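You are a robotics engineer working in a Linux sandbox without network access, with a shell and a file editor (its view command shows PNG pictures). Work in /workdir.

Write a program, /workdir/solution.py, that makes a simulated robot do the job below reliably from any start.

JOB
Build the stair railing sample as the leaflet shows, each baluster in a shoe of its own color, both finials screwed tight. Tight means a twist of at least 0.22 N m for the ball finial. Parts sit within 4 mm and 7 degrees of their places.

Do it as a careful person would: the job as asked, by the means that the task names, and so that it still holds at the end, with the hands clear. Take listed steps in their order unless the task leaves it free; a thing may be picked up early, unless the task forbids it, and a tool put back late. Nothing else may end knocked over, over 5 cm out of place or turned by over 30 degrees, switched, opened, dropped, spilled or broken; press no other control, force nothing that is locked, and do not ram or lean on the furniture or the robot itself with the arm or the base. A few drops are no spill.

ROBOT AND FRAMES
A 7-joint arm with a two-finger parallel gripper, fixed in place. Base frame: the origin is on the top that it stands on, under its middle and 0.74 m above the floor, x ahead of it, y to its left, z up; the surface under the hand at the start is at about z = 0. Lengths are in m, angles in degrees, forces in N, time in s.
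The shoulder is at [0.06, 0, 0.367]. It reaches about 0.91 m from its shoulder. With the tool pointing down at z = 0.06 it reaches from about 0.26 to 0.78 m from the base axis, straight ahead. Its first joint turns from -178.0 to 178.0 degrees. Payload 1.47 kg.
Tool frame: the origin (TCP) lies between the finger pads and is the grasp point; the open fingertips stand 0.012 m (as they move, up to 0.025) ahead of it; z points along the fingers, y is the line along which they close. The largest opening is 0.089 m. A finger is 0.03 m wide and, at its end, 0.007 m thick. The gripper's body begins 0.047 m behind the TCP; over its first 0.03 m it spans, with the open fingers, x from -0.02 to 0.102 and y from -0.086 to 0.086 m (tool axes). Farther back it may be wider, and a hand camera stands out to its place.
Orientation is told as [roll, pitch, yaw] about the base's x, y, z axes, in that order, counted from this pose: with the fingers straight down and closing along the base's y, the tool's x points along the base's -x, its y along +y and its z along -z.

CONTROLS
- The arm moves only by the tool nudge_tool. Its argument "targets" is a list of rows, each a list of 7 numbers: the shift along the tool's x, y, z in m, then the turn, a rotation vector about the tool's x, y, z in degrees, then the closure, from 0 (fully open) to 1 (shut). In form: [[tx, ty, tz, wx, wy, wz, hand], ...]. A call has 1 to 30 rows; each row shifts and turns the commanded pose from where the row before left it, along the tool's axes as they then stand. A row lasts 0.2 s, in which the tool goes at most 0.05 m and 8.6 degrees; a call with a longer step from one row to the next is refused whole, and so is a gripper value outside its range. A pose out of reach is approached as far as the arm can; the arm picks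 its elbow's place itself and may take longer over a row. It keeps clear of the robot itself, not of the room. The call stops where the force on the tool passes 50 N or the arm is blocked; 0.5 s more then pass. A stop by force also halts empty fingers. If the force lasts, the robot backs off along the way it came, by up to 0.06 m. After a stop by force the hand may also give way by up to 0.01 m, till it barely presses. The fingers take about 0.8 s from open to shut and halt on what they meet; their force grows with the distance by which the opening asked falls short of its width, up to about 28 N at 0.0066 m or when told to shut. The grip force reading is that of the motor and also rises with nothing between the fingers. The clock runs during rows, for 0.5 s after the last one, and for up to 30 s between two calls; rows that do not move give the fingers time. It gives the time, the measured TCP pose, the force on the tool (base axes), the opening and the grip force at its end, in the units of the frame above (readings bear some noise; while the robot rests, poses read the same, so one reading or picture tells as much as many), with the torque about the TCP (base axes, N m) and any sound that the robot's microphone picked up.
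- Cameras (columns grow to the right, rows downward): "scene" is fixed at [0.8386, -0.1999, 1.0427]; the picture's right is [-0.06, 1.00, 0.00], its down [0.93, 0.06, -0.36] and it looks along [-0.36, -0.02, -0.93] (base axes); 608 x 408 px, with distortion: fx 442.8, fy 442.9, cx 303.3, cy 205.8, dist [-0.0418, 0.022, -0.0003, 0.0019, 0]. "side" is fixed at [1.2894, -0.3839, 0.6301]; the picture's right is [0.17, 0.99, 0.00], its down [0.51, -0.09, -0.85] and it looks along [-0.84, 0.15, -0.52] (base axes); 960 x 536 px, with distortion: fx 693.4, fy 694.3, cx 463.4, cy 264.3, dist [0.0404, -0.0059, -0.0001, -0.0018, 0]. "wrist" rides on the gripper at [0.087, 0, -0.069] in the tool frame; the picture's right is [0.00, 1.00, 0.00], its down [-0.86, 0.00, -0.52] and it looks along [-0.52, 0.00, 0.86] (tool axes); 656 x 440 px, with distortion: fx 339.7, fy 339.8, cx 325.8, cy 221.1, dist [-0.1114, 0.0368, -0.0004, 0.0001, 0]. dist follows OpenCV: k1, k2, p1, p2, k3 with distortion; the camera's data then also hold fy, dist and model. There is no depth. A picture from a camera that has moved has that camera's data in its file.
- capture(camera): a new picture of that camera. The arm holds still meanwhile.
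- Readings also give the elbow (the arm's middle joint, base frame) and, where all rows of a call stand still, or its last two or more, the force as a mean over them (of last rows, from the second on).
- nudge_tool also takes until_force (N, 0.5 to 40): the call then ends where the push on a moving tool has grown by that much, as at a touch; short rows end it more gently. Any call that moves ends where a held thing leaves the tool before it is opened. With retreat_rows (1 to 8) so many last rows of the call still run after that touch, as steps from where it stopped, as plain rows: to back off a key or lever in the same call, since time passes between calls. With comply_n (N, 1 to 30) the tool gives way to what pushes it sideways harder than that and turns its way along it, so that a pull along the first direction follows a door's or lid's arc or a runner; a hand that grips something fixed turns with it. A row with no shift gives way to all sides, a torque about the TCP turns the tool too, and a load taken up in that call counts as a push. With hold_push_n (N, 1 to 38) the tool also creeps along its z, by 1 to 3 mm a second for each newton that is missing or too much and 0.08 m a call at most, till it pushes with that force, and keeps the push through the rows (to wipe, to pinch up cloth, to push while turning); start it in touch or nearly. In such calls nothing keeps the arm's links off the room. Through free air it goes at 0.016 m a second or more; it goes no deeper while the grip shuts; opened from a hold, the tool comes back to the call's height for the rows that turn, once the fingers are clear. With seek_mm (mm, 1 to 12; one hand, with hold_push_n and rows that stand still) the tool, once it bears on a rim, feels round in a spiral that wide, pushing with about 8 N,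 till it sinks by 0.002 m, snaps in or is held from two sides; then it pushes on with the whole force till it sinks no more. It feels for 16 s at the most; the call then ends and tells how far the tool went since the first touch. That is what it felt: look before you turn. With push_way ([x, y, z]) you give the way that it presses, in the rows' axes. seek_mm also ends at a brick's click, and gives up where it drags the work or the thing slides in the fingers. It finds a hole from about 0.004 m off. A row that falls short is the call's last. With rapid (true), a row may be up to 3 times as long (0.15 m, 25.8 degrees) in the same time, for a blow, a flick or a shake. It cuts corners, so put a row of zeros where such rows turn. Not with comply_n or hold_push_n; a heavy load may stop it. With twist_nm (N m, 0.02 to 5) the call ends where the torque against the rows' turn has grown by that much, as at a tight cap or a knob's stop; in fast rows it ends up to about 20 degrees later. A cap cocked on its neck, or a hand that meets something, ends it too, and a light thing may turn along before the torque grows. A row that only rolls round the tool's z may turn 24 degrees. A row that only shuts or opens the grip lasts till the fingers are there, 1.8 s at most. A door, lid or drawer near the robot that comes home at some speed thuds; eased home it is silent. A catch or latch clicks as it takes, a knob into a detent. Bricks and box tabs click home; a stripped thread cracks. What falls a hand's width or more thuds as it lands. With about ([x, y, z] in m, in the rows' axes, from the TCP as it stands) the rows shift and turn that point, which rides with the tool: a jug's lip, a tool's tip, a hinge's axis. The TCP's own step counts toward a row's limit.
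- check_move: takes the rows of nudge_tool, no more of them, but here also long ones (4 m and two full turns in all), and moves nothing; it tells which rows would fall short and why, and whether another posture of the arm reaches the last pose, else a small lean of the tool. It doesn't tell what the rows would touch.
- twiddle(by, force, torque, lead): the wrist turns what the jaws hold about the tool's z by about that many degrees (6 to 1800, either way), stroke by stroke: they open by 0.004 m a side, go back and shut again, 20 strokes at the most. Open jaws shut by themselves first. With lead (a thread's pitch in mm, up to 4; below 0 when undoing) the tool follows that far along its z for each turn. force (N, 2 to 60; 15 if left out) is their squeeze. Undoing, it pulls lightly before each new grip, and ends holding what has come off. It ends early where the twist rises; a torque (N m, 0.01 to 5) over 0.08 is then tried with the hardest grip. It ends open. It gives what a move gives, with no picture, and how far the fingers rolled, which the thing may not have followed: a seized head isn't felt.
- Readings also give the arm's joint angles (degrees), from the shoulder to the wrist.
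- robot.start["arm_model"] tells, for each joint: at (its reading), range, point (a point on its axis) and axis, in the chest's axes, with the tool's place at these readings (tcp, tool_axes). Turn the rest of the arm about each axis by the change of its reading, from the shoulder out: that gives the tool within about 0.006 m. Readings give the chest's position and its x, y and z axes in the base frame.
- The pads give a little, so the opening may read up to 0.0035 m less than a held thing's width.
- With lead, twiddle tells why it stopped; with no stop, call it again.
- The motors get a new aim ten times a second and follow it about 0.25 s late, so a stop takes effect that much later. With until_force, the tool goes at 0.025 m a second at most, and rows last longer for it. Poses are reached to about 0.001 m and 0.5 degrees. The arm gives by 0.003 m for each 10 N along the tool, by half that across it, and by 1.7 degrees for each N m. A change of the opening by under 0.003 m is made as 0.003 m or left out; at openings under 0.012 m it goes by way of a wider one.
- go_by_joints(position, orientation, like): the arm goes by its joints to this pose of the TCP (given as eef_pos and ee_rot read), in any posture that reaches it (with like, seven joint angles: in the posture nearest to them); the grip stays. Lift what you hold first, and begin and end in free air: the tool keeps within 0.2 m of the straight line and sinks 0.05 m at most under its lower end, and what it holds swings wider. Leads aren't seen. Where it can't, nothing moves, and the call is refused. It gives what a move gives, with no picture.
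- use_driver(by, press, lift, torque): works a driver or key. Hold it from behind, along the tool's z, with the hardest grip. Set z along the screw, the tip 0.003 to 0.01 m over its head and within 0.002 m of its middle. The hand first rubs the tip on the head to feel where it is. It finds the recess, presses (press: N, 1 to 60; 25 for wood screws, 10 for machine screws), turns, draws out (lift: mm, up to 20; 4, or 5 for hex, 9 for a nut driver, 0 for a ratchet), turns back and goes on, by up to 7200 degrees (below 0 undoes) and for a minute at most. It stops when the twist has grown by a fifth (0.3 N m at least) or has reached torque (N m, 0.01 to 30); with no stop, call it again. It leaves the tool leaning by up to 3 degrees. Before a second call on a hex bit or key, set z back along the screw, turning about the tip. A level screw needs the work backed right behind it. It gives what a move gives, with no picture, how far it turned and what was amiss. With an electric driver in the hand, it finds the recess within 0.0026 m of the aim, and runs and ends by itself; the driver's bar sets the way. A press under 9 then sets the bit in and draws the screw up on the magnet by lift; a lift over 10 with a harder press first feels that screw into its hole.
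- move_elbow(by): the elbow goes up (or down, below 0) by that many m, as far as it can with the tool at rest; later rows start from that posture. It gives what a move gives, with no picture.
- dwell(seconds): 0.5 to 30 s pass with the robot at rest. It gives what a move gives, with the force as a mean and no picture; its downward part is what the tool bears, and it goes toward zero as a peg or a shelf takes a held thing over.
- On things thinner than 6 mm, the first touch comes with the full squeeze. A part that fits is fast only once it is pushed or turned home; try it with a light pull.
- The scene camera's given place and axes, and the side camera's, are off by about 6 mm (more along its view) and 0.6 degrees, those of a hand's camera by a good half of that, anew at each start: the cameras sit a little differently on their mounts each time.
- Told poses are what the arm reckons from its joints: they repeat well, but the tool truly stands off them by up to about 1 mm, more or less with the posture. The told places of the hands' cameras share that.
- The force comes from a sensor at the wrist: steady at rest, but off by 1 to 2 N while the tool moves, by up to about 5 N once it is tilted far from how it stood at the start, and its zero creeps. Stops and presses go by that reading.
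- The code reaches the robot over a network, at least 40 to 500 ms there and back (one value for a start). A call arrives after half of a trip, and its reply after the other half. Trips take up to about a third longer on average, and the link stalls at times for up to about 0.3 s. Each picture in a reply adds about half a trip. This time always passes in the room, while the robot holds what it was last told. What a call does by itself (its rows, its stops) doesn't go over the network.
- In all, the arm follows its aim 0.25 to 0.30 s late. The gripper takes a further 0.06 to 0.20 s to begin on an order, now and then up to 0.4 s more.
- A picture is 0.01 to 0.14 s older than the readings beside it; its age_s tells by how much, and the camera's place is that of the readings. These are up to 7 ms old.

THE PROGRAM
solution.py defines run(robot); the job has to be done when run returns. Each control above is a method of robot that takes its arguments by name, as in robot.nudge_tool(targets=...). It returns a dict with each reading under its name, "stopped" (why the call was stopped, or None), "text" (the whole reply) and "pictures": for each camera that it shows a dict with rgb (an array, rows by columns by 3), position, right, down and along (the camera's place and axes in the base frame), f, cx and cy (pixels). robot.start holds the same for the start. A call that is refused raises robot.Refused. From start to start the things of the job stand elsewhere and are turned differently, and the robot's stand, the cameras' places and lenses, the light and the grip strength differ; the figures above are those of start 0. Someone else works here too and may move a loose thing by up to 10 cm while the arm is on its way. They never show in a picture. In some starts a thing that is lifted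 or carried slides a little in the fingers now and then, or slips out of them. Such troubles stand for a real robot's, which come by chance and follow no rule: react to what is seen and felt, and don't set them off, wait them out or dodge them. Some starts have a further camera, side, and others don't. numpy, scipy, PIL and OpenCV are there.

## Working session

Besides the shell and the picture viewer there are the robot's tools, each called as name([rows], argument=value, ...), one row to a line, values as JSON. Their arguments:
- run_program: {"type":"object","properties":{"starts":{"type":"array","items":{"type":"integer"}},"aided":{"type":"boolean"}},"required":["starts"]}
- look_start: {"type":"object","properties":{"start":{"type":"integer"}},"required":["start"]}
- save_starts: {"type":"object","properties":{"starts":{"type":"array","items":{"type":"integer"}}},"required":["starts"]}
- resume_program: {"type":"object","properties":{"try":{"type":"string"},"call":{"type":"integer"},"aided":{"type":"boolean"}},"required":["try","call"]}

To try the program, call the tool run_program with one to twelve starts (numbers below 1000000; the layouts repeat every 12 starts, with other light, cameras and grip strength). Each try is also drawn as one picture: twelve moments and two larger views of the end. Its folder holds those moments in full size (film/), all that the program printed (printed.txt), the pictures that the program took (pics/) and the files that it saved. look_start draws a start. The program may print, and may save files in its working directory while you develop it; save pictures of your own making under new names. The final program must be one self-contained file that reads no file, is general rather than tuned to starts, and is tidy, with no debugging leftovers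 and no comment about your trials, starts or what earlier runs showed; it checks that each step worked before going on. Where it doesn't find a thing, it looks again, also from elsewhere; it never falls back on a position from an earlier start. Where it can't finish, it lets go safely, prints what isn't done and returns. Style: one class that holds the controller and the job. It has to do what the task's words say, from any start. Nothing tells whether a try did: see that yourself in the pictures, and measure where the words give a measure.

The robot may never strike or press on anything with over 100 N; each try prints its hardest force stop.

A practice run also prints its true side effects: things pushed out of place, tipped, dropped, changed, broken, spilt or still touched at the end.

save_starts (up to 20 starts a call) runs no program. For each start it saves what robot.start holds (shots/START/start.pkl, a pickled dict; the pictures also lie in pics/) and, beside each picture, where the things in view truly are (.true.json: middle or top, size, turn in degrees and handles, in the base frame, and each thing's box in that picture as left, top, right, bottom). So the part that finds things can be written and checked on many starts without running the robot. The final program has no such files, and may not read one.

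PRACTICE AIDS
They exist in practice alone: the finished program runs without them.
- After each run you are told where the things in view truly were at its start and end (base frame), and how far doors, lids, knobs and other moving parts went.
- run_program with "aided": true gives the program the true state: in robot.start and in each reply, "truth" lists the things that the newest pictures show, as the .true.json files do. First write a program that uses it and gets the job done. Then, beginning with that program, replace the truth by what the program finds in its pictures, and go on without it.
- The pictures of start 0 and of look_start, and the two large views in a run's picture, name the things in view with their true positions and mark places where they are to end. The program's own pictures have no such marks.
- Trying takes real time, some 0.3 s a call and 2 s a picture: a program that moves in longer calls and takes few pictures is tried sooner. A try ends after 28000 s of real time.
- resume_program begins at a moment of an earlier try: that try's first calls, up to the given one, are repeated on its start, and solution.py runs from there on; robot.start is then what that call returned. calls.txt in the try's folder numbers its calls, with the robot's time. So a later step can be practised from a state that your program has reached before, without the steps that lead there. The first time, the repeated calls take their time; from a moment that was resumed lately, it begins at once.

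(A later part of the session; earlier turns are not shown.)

```bash
cd /workdir/dev && ls -la . parts && cat build.sh && cat parts/00_head* parts/10_geom* parts/20_kin* parts/30_shapes*
```

```text
.:
total 240
drwxr-xr-x 4 agent agent  4096 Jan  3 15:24 .
drwxr-xr-x 8 agent agent  4096 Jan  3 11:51 ..
drwxr-xr-x 2 agent agent  4096 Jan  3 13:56 __pycache__
-rwxr-xr-x 1 agent agent    53 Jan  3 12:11 build.sh
-rw-r--r-- 1 agent agent  2275 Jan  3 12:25 common.py
-rw-r--r-- 1 agent agent   414 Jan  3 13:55 d1.py
-rw-r--r-- 1 agent agent  3328 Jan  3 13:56 dbg.py
-rw-r--r-- 1 agent agent  3573 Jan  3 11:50 explib.py
-rw-r--r-- 1 agent agent  1050 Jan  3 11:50 kin0.py
-rw-r--r-- 1 agent agent  1489 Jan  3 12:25 lay.py
-rw-r--r-- 1 agent agent  1164 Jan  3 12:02 m1.py
-rw-r--r-- 1 agent agent  6064 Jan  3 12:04 m2.py
-rw-r--r-- 1 agent agent   666 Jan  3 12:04 m3.py
-rw-r--r-- 1 agent agent   969 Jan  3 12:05 m4.py
-rw-r--r-- 1 agent agent  1057 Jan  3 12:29 p1.py
-rw-r--r-- 1 agent agent   970 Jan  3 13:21 p2.py
-rw-r--r-- 1 agent agent  1199 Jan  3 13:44 p3.py
-rw-r--r-- 1 agent agent   837 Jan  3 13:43 p4.py
drwxr-xr-x 2 agent agent  4096 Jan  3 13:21 parts
-rw-r--r-- 1 agent agent   915 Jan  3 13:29 show.py
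-rw-r--r-- 1 agent agent 63642 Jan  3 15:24 sol.py
-rw-r--r-- 1 agent agent  3358 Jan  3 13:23 state_a.pkl
-rw-r--r-- 1 agent agent  3551 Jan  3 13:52 state_b.pkl
-rw-r--r-- 1 agent agent  3551 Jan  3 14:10 state_c.pkl
-rw-r--r-- 1 agent agent  3390 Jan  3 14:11 state_d.pkl
-rw-r--r-- 1 agent agent  3551 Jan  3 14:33 state_e.pkl
-rw-r--r-- 1 agent agent  3585 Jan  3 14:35 state_f.pkl
-rw-r--r-- 1 agent agent  3424 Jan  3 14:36 state_g.pkl
-rw-r--r-- 1 agent agent  1053 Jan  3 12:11 t1.py
-rw-r--r-- 1 agent agent  1077 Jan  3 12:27 t2.py
-rw-r--r-- 1 agent agent   782 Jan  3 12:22 t3.py
-rw-r--r-- 1 agent agent  1573 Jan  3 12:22 t4.py
-rw-r--r-- 1 agent agent   614 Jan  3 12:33 t5.py
-rw-r--r-- 1 agent agent  1362 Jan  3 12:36 v1.py
-rw-r--r-- 1 agent agent   972 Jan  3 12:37 v2.py
-rw-r--r-- 1 agent agent   614 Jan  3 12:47 v3.py
-rw-r--r-- 1 agent agent   552 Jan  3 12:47 v4.py
-rw-r--r-- 1 agent agent  2314 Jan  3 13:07 v5.py
-rw-r--r-- 1 agent agent  2283 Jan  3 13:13 v6.py
-rw-r--r-- 1 agent agent  1065 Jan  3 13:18 v7.py
-rw-r--r-- 1 agent agent  1347 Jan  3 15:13 v8.py
-rw-r--r-- 1 agent agent  1138 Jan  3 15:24 v9.py
-rw-r--r-- 1 agent agent  2367 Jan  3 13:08 w.py
-rw-r--r-- 1 agent agent   893 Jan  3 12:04 x2.pkl

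parts:
total 88
drwxr-xr-x 2 agent agent  4096 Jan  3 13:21 .
drwxr-xr-x 4 agent agent  4096 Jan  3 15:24 ..
-rw-r--r-- 1 agent agent   492 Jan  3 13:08 00_head.py
-rw-r--r-- 1 agent agent  2159 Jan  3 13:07 10_geom.py
-rw-r--r-- 1 agent agent  3849 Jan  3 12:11 20_kin.py
-rw-r--r-- 1 agent agent  7407 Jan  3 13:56 30_shapes.py
-rw-r--r-- 1 agent agent  6628 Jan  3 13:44 40_plan.py
-rw-r--r-- 1 agent agent 23680 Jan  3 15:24 50_vision.py
-rw-r--r-- 1 agent agent  8815 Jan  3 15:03 60_control.py
-rw-r--r-- 1 agent agent 10560 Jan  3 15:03 70_handle.py
-rw-r--r-- 1 agent agent    52 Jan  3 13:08 99_run.py
#!/bin/bash
cd /workdir/dev; cat parts/*.py > sol.py
"""Builds the stair railing sample: shoes, balusters, handrail and finials, in the leaflet's order.

Everything is found by fitting the parts' known shapes to camera pictures. The arm's postures and
ways are planned against a box model of what was found, and every step is checked by sight or touch.
"""
from types import SimpleNamespace

import cv2
import numpy as np
from numpy.linalg import inv, norm
from scipy.sparse.csgraph import dijkstra
from scipy.spatial.transform import Rotation


# ---------------------------------------------------------------- poses

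EX, EY, EZ = np.eye(3)


def pose(rotation=None, position=(0, 0, 0)):
    """4 x 4 pose, or a stack of them."""
    rotation = np.eye(3) if rotation is None else np.asarray(rotation)
    position = np.asarray(position, float)
    out = np.zeros(np.broadcast_shapes(rotation.shape[:-2], position.shape[:-1]) + (4, 4))
    out[..., :3, :3], out[..., :3, 3], out[..., 3, 3] = rotation, position, 1
    return out


def spin(axis, angle):
    """Rotation matrices about axis 0, 1 or 2 (radians)."""
    angle = np.asarray(angle, float)
    out = np.zeros(angle.shape + (3, 3))
    i, j = (axis + 1) % 3, (axis + 2) % 3
    out[..., axis, axis] = 1
    out[..., i, i] = out[..., j, j] = np.cos(angle)
    out[..., j, i] = np.sin(angle)
    out[..., i, j] = -np.sin(angle)
    return out


def shift(x=0.0, y=0.0, z=0.0):
    return pose(None, np.stack(np.broadcast_arrays(x, y, z), -1))


def turn(axis, degrees):
    return pose(spin(axis, np.radians(degrees)))


def twist(vector):
    """Pose from a shift and a rotation vector."""
    return pose(Rotation.from_rotvec(vector[3:]).as_matrix(), vector[:3])


def untwist(frame):
    return np.r_[frame[:3, 3], Rotation.from_matrix(frame[:3, :3]).as_rotvec()]


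def carry(frames, points):
    """Points given in each frame, expressed in the frames' parent."""
    return points @ np.swapaxes(frames[..., :3, :3], -1, -2) + frames[..., None, :3, 3]


def blend(a, b, share):
    return pose(a[:3, :3] @ Rotation.from_rotvec(untwist(inv(a) @ b)[3:] * share).as_matrix(),
                a[:3, 3] + share * (b[:3, 3] - a[:3, 3]))


def gap(a, b):
    """Distance (m) and angle (degrees) between two poses."""
    step = untwist(inv(a) @ b)
    return norm(step[:3]), np.degrees(norm(step[3:]))


def heading(frame, axis=0):
    return np.degrees(np.arctan2(frame[1, axis], frame[0, axis]))


def dot(a, b):
    return np.einsum("...i,...i", a, b)


def unit(vectors):
    return vectors / np.sqrt(dot(vectors, vectors) + 1e-30)[..., None]


def grid(*axes):
    return np.stack(np.meshgrid(*axes, indexing="ij"), -1).reshape(-1, len(axes))


# ---------------------------------------------------------------- the arm

DOWN = turn(1, 180)
SHOULDER = np.array([0.06, 0.0, 0.367])
UPPER_ARM = np.array([0.0525, 0.0, 0.293])
FOREARM = np.array([-0.0775, 0.0, 0.3425])
WRIST_TO_TCP = np.array([-0.076, 0.0, 0.2468])
JOINT_RANGE = np.radians([[-175, 175], [-116, 118], [-175, 175], [-3, 181],
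                          [-175, 175], [-95, 178], [-175, 175]])


def forward(joints):
    """Tool poses and the frames of the seven links for a stack of postures."""
    rotation, origin, links = np.eye(3), SHOULDER, []
    for i, offset in enumerate((0, 0, 0, UPPER_ARM, FOREARM, 0, WRIST_TO_TCP)):
        if np.ndim(offset):
            origin = origin + rotation @ offset
        rotation = rotation @ spin(1 if i % 2 else 2, joints[..., i])
        links.append(pose(rotation, origin))
    return links[-1] @ turn(2, 180), links


def jacobian(links):
    """Tool velocity per joint rate; turns count with a lever of 0.3 m."""
    tcp = links[-1][..., :3, 3]
    columns = []
    for i, link in enumerate(links):
        axis = link[..., :3, 1 if i % 2 else 2]
        columns.append(np.concatenate([np.cross(axis, tcp - link[..., :3, 3]), 0.3 * axis], -1))
    return np.stack(columns, -1)


def postures(tools, step=6.0):
    """All postures that reach each tool pose, sampled over the last joint: (pose index, joints)."""
    q7 = np.radians(np.arange(-168, 169, step))
    index = np.repeat(np.arange(len(tools)), 2 * len(q7))
    side = np.tile(np.repeat([1.0, -1.0], len(q7)), len(tools))
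    q7 = np.tile(q7, 2 * len(tools))
    r6 = tools[index, :3, :3] @ spin(2, -q7 - np.pi)
    span = tools[index, :3, 3] - r6 @ WRIST_TO_TCP - SHOULDER
    upper, fore = norm(UPPER_ARM), norm(FOREARM)
    bend = ((span ** 2).sum(1) - upper ** 2 - fore ** 2) / (2 * upper * fore)
    q4 = np.arccos(np.clip(bend, -1, 1)) + np.arcsin(UPPER_ARM[0] / upper) - np.arcsin(FOREARM[0] / fore)
    seen = spin(1, -q4) @ UPPER_ARM + FOREARM
    y6 = r6[:, :, 1]
    flat = span - (span * y6).sum(1, keepdims=True) * y6
    cos = seen[:, 2] / np.maximum(norm(flat, axis=1), 1e-9)
    sin = side * np.sqrt(np.clip(1 - cos ** 2, 0, 1))
    z4 = cos[:, None] * unit(flat) + sin[:, None] * np.cross(y6, unit(flat))
    x4 = (span - seen[:, 2:] * z4) / seen[:, :1]
    r4 = np.stack([x4, np.cross(z4, x4), z4], -1)
    r3, r56 = r4 @ spin(1, -q4), np.swapaxes(r4, 1, 2) @ r6
    joints = np.stack([np.arctan2(r3[:, 1, 2], r3[:, 0, 2]), np.arccos(np.clip(r3[:, 2, 2], -1, 1)),
                       np.arctan2(r3[:, 2, 1], -r3[:, 2, 0]), q4, np.arctan2(-r56[:, 0, 1], r56[:, 1, 1]),
                       np.arctan2(-r56[:, 2, 0], r56[:, 2, 2]), q7], 1)
    real = (np.abs(bend) < 1) & (np.abs(cos) < 1)
    joints, index = joints[real], index[real]
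    mirrored = joints * [1, -1, 1, 1, 1, 1, 1]
    mirrored[:, [0, 2]] -= np.pi * np.sign(mirrored[:, [0, 2]])
    joints, index = np.vstack([joints, mirrored]), np.tile(index, 2)
    inside = joint_margin(joints) > np.radians(6)
    return index[inside], joints[inside]


def joint_margin(joints):
    return np.minimum(joints - JOINT_RANGE[:, 0], JOINT_RANGE[:, 1] - joints).min(-1)


def follow(joints, tools, rounds=5):
    """The least joint change that brings each posture to its tool pose, and whether it gets there."""
    for _ in range(rounds):
        now, links = forward(joints)
        lean = 0.5 * np.cross(now[:, :3, :3], tools[:, :3, :3], axis=1).sum(2)
        error = np.concatenate([tools[:, :3, 3] - now[:, :3, 3], 0.3 * lean], 1)
        rates = jacobian(links)
        back = np.swapaxes(rates, 1, 2)
        change = (back @ np.linalg.solve(rates @ back + 1e-5 * np.eye(6), error[..., None]))[..., 0]
        joints = joints + change / np.maximum(1, np.abs(change).max(1, keepdims=True) / 0.25)
    return joints, norm(error, axis=1) < 1e-3


# ---------------------------------------------------------------- the things and the room

COLORS = ("black", "gold", "silver", "copper")
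POCKETS = dict(zip(COLORS, (-0.084, -0.028, 0.028, 0.084)))
POST_X, POST_TOP, STUD_TOP = 0.142, 0.156, 0.195
TREAD_TOP, POCKET_FLOOR, HOLE_FLOOR = 0.030, 0.027, 0.010
SHOE_WIDTH, SHOE_HEIGHT = 0.030, 0.020
BAR_WIDTH, BAR_HALF = 0.012, 0.078
RAIL_WIDTH, RAIL_HEIGHT = 0.048, 0.028
BALL_RADIUS, BALL_CENTRE = 0.018, 0.029
TABLE_HALF = np.array([0.6, 0.35])

# Rounded boxes in each thing's frame: middle, half sizes, radius of the edges.
SOLIDS = {
    "tread": [[0, 0, 0.015, 0.175, 0.055, 0.015, 0.004]] + [
        [x, 0, *rest] for x in (-POST_X, POST_X) for rest in (
            (0.045, 0.024, 0.024, 0.015, 0), (0.093, 0.020, 0.020, 0.063, 0),
            (0.170, 0.004, 0.004, 0.025, 0.004))],
    "shoe": [[0, 0, 0.00625, 0.015, 0.015, 0.00625, 0], [0, 0, 0.01, 0.0105, 0.0105, 0.01, 0]],
    "twisted": [[0, 0, 0, 0.006, 0.006, BAR_HALF, 0], [0, 0, 0, 0.0085, 0.0085, 0.042, 0.008]],
    "knuckle": [[0, 0, 0, 0.006, 0.006, BAR_HALF, 0], [0, 0, 0, 0.0115, 0.0115, 0.021, 0.006]],
    "rail": [[0, 0, 0.014, 0.170, 0.024, 0.014, 0.005]],
    "finial": [[0, 0, BALL_CENTRE] + [BALL_RADIUS] * 4, [0, 0, 0.006, 0.017, 0.017, 0.006, 0.006]],
    "rest": [[0, y, 0.006, 0.1, 0.007, 0.006, 0] for y in (-0.055, 0.055)] + [
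        [x, 0, 0.002, 0.006, 0.055, 0.002, 0] for x in (-0.05, 0.05)],
    "leaflet": [[0, 0, 0.045, 0.215, 0.1, 0.045, 0], [0, 0.017, 0.135, 0.215, 0.08, 0.045, 0],
                [0, 0.035, 0.225, 0.215, 0.06, 0.045, 0]],
    "table": [[0, 0, -0.5, 3, 3, 0.5, 0], [0, 0.85, 0.5, 3, 0.5, 2, 0],
              [1.12, 0, 0, 0.5, 1, 0.11, 0], [1.15, 0.25, 0, 0.5, 0.15, 0.3, 0]],
    "stand": [[0, 0.04, 0.087, 0.14, 0.18, 0.014, 0], [0, 0.04, 0.03, 0.11, 0.11, 0.16, 0.11],
              [0.06, 0, 0.2, 0.066, 0.066, 0.16, 0.06], [-0.1, 0.18, 0.5, 0.04, 0.04, 0.45, 0.04]],
}
SOLIDS = {kind: np.array(boxes, float) for kind, boxes in SOLIDS.items()}

# The turns under which a thing looks the same.
QUARTERS = turn(2, [0, 90, 180, 270])
SYMMETRIES = {"shoe": QUARTERS, "rail": turn(2, [0, 180]), "finial": turn(2, np.arange(0, 360, 15)),
              "twisted": np.concatenate([QUARTERS, turn(0, 180) @ QUARTERS])}
SYMMETRIES["knuckle"], SYMMETRIES["rest"] = SYMMETRIES["twisted"], SYMMETRIES["rail"]

# Spheres that cover the arm: link, middle, radius.
ARM = np.array([
    (1, 0, 0.06, 0, 0.062), (1, 0, 0.1, 0, 0.055), (1, 0, 0.095, 0.07, 0.05), (1, 0, 0.06, 0.125, 0.055),
    (1, 0, 0, 0.19, 0.055), (2, 0.02, 0, 0.25, 0.056), (2, 0.0525, 0.03, 0.293, 0.056),
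    (3, 0, -0.02, 0, 0.058), (3, 0, -0.08, 0, 0.052), (3, -0.04, -0.075, 0.05, 0.045),
    (3, -0.075, -0.045, 0.075, 0.05), (3, -0.0775, 0, 0.085, 0.05), (3, -0.0775, 0, 0.145, 0.048),
    (4, 0, 0, -0.145, 0.047), (4, 0, -0.025, -0.1, 0.044), (4, 0, -0.047, -0.05, 0.038),
    (4, 0, -0.042, 0, 0.046), (5, 0, 0.025, 0, 0.048), (5, -0.04, 0.025, 0, 0.048),
    (5, -0.076, 0.02, -0.01, 0.048), (5, -0.076, 0, 0, 0.046), (5, -0.076, 0, 0.045, 0.046)])
FULL_OPENING = 0.0887


def kind_of(name):
    """Things are named like "gold shoe", "gold bar", "left finial" or "rail"."""
    *color, kind = name.split()
    if kind == "bar":
        return "twisted" if color[0] in ("black", "silver") else "knuckle"
    return kind


def variants(name, frames):
    """All frames in which a thing stands just as in one of these."""
    return (frames[..., None, :, :] @ SYMMETRIES[kind_of(name)]).reshape(-1, 4, 4)


def fingertip(opening):
    """How far the fingertips stand ahead of the TCP."""
    return np.sqrt(0.055 ** 2 - (opening / 2 - 0.0089) ** 2) - 0.030


def hand_spheres(opening):
    """Spheres (x, y, z, radius) that cover the gripper and its camera, in the tool's frame."""
    pad = [(x, 0.0035, z, 0.0035) for x in np.linspace(-0.012, 0.012, 4) for z in -np.arange(0.0035, 0.04, 0.008)]
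    corners = [(x, y, 0, 0) for x in (-0.0155, 0.0155) for y in (0, 0.007)]
    back = [(x, 0.008, z, 0.005) for x in (-0.005, 0.005) for z in (-0.012, -0.022, -0.032)]
    link = [(0, 0.011, -0.046, 0.012), (0, 0.023, -0.056, 0.013), (0, 0.034, -0.068, 0.014)]
    finger = np.array(pad + corners + back + link) + [0, opening / 2, fingertip(opening), 0]
    body = [(0, y, -0.069, 0.022) for y in (-0.03, 0, 0.03)] + [
        (0, -0.018, -0.103, 0.036), (0, 0.018, -0.103, 0.036), (0, 0, -0.135, 0.044), (0, 0, -0.168, 0.052),
        (-0.037, 0, -0.1, 0.023), (0.06, 0, -0.105, 0.02), (0.091, -0.008, -0.083, 0.026),
        (0.091, 0.008, -0.083, 0.026)]
    return np.vstack([finger, finger * [1, -1, 1, 1], body])


def thing_spheres(kind, frame):
    """Spheres that fill a thing which stands at this frame."""
    spheres = []
    for box in SOLIDS[kind]:
        radius = box[3:6].min()
        middles = grid(*[np.linspace(radius - h, h - radius, int(np.ceil(h / radius - 0.05))) for h in box[3:6]])
        spheres.append(np.c_[carry(frame, middles + box[:3]), np.full(len(middles), radius)])
    return np.vstack(spheres)


def solids_of(things):
    """The boxes of these things: frames, half sizes without the rounding, radii."""
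    frames = np.concatenate([frame @ pose(None, SOLIDS[kind_of(name)][:, :3]) for name, frame in things.items()])
    boxes = np.vstack([SOLIDS[kind_of(name)] for name in things])
    return frames, boxes[:, 3:6] - boxes[:, 6:], boxes[:, 6]


def box_distance(points, frame, half, radius):
    outside = np.abs((points - frame[:3, 3]) @ frame[:3, :3]) - half
    x, y, z = outside[..., 0], outside[..., 1], outside[..., 2]
    inside = np.minimum(np.maximum(np.maximum(x, y), z), 0)
    return np.sqrt(np.maximum(x, 0) ** 2 + np.maximum(y, 0) ** 2 + np.maximum(z, 0) ** 2) + inside - radius


def clearance(frames, spheres, solids, limit=0.05):
    """Least distance, up to a limit, between the solids and the spheres carried by each frame."""
    flat = frames.reshape(-1, 4, 4)
    middle = (spheres[:, :3].min(0) + spheres[:, :3].max(0)) / 2
    extent = (norm(spheres[:, :3] - middle, axis=1) + spheres[:, 3]).max()
    middles, points = carry(flat, middle[None])[:, 0], carry(flat, spheres[:, :3])
    least = np.full(len(flat), limit)
    for box in zip(*solids):
        near = (box_distance(middles, *box) - extent < least) & (least > -0.01)
        if near.any():
            least[near] = np.minimum(least[near], (box_distance(points[near], *box) - spheres[:, 3]).min(1))
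    return least.reshape(frames.shape[:-2])


def arm_clearance(links, things, load):
    """Least distance of the arm from the things, and of the hand and its load from the arm."""
    room = {name: frame for name, frame in things.items() if name != "stand"}
    pole = [part[-1:] for part in solids_of({"stand": things["stand"]})]
    least = np.inf
    for link in range(1, 6):
        spheres = ARM[ARM[:, 0] == link, 1:]
        for solids in (solids_of(room), pole) if link < 3 else (solids_of(things),):
            least = np.minimum(least, clearance(links[link], spheres, solids))
    big = load[(load[:, 3] > 0.0055) | (load[:, 3] == 0)]
    hand = carry(links[6] @ turn(2, 180), big[:, :3])
    for link, x, y, z, radius in ARM[ARM[:, 0] < 5]:
        middle = carry(links[int(link)], np.array([[x, y, z]]))
        least = np.minimum(least, (norm(hand - middle, axis=-1) - big[:, 3]).min(-1) - radius + 0.012 * (link == 4))
    return least
```

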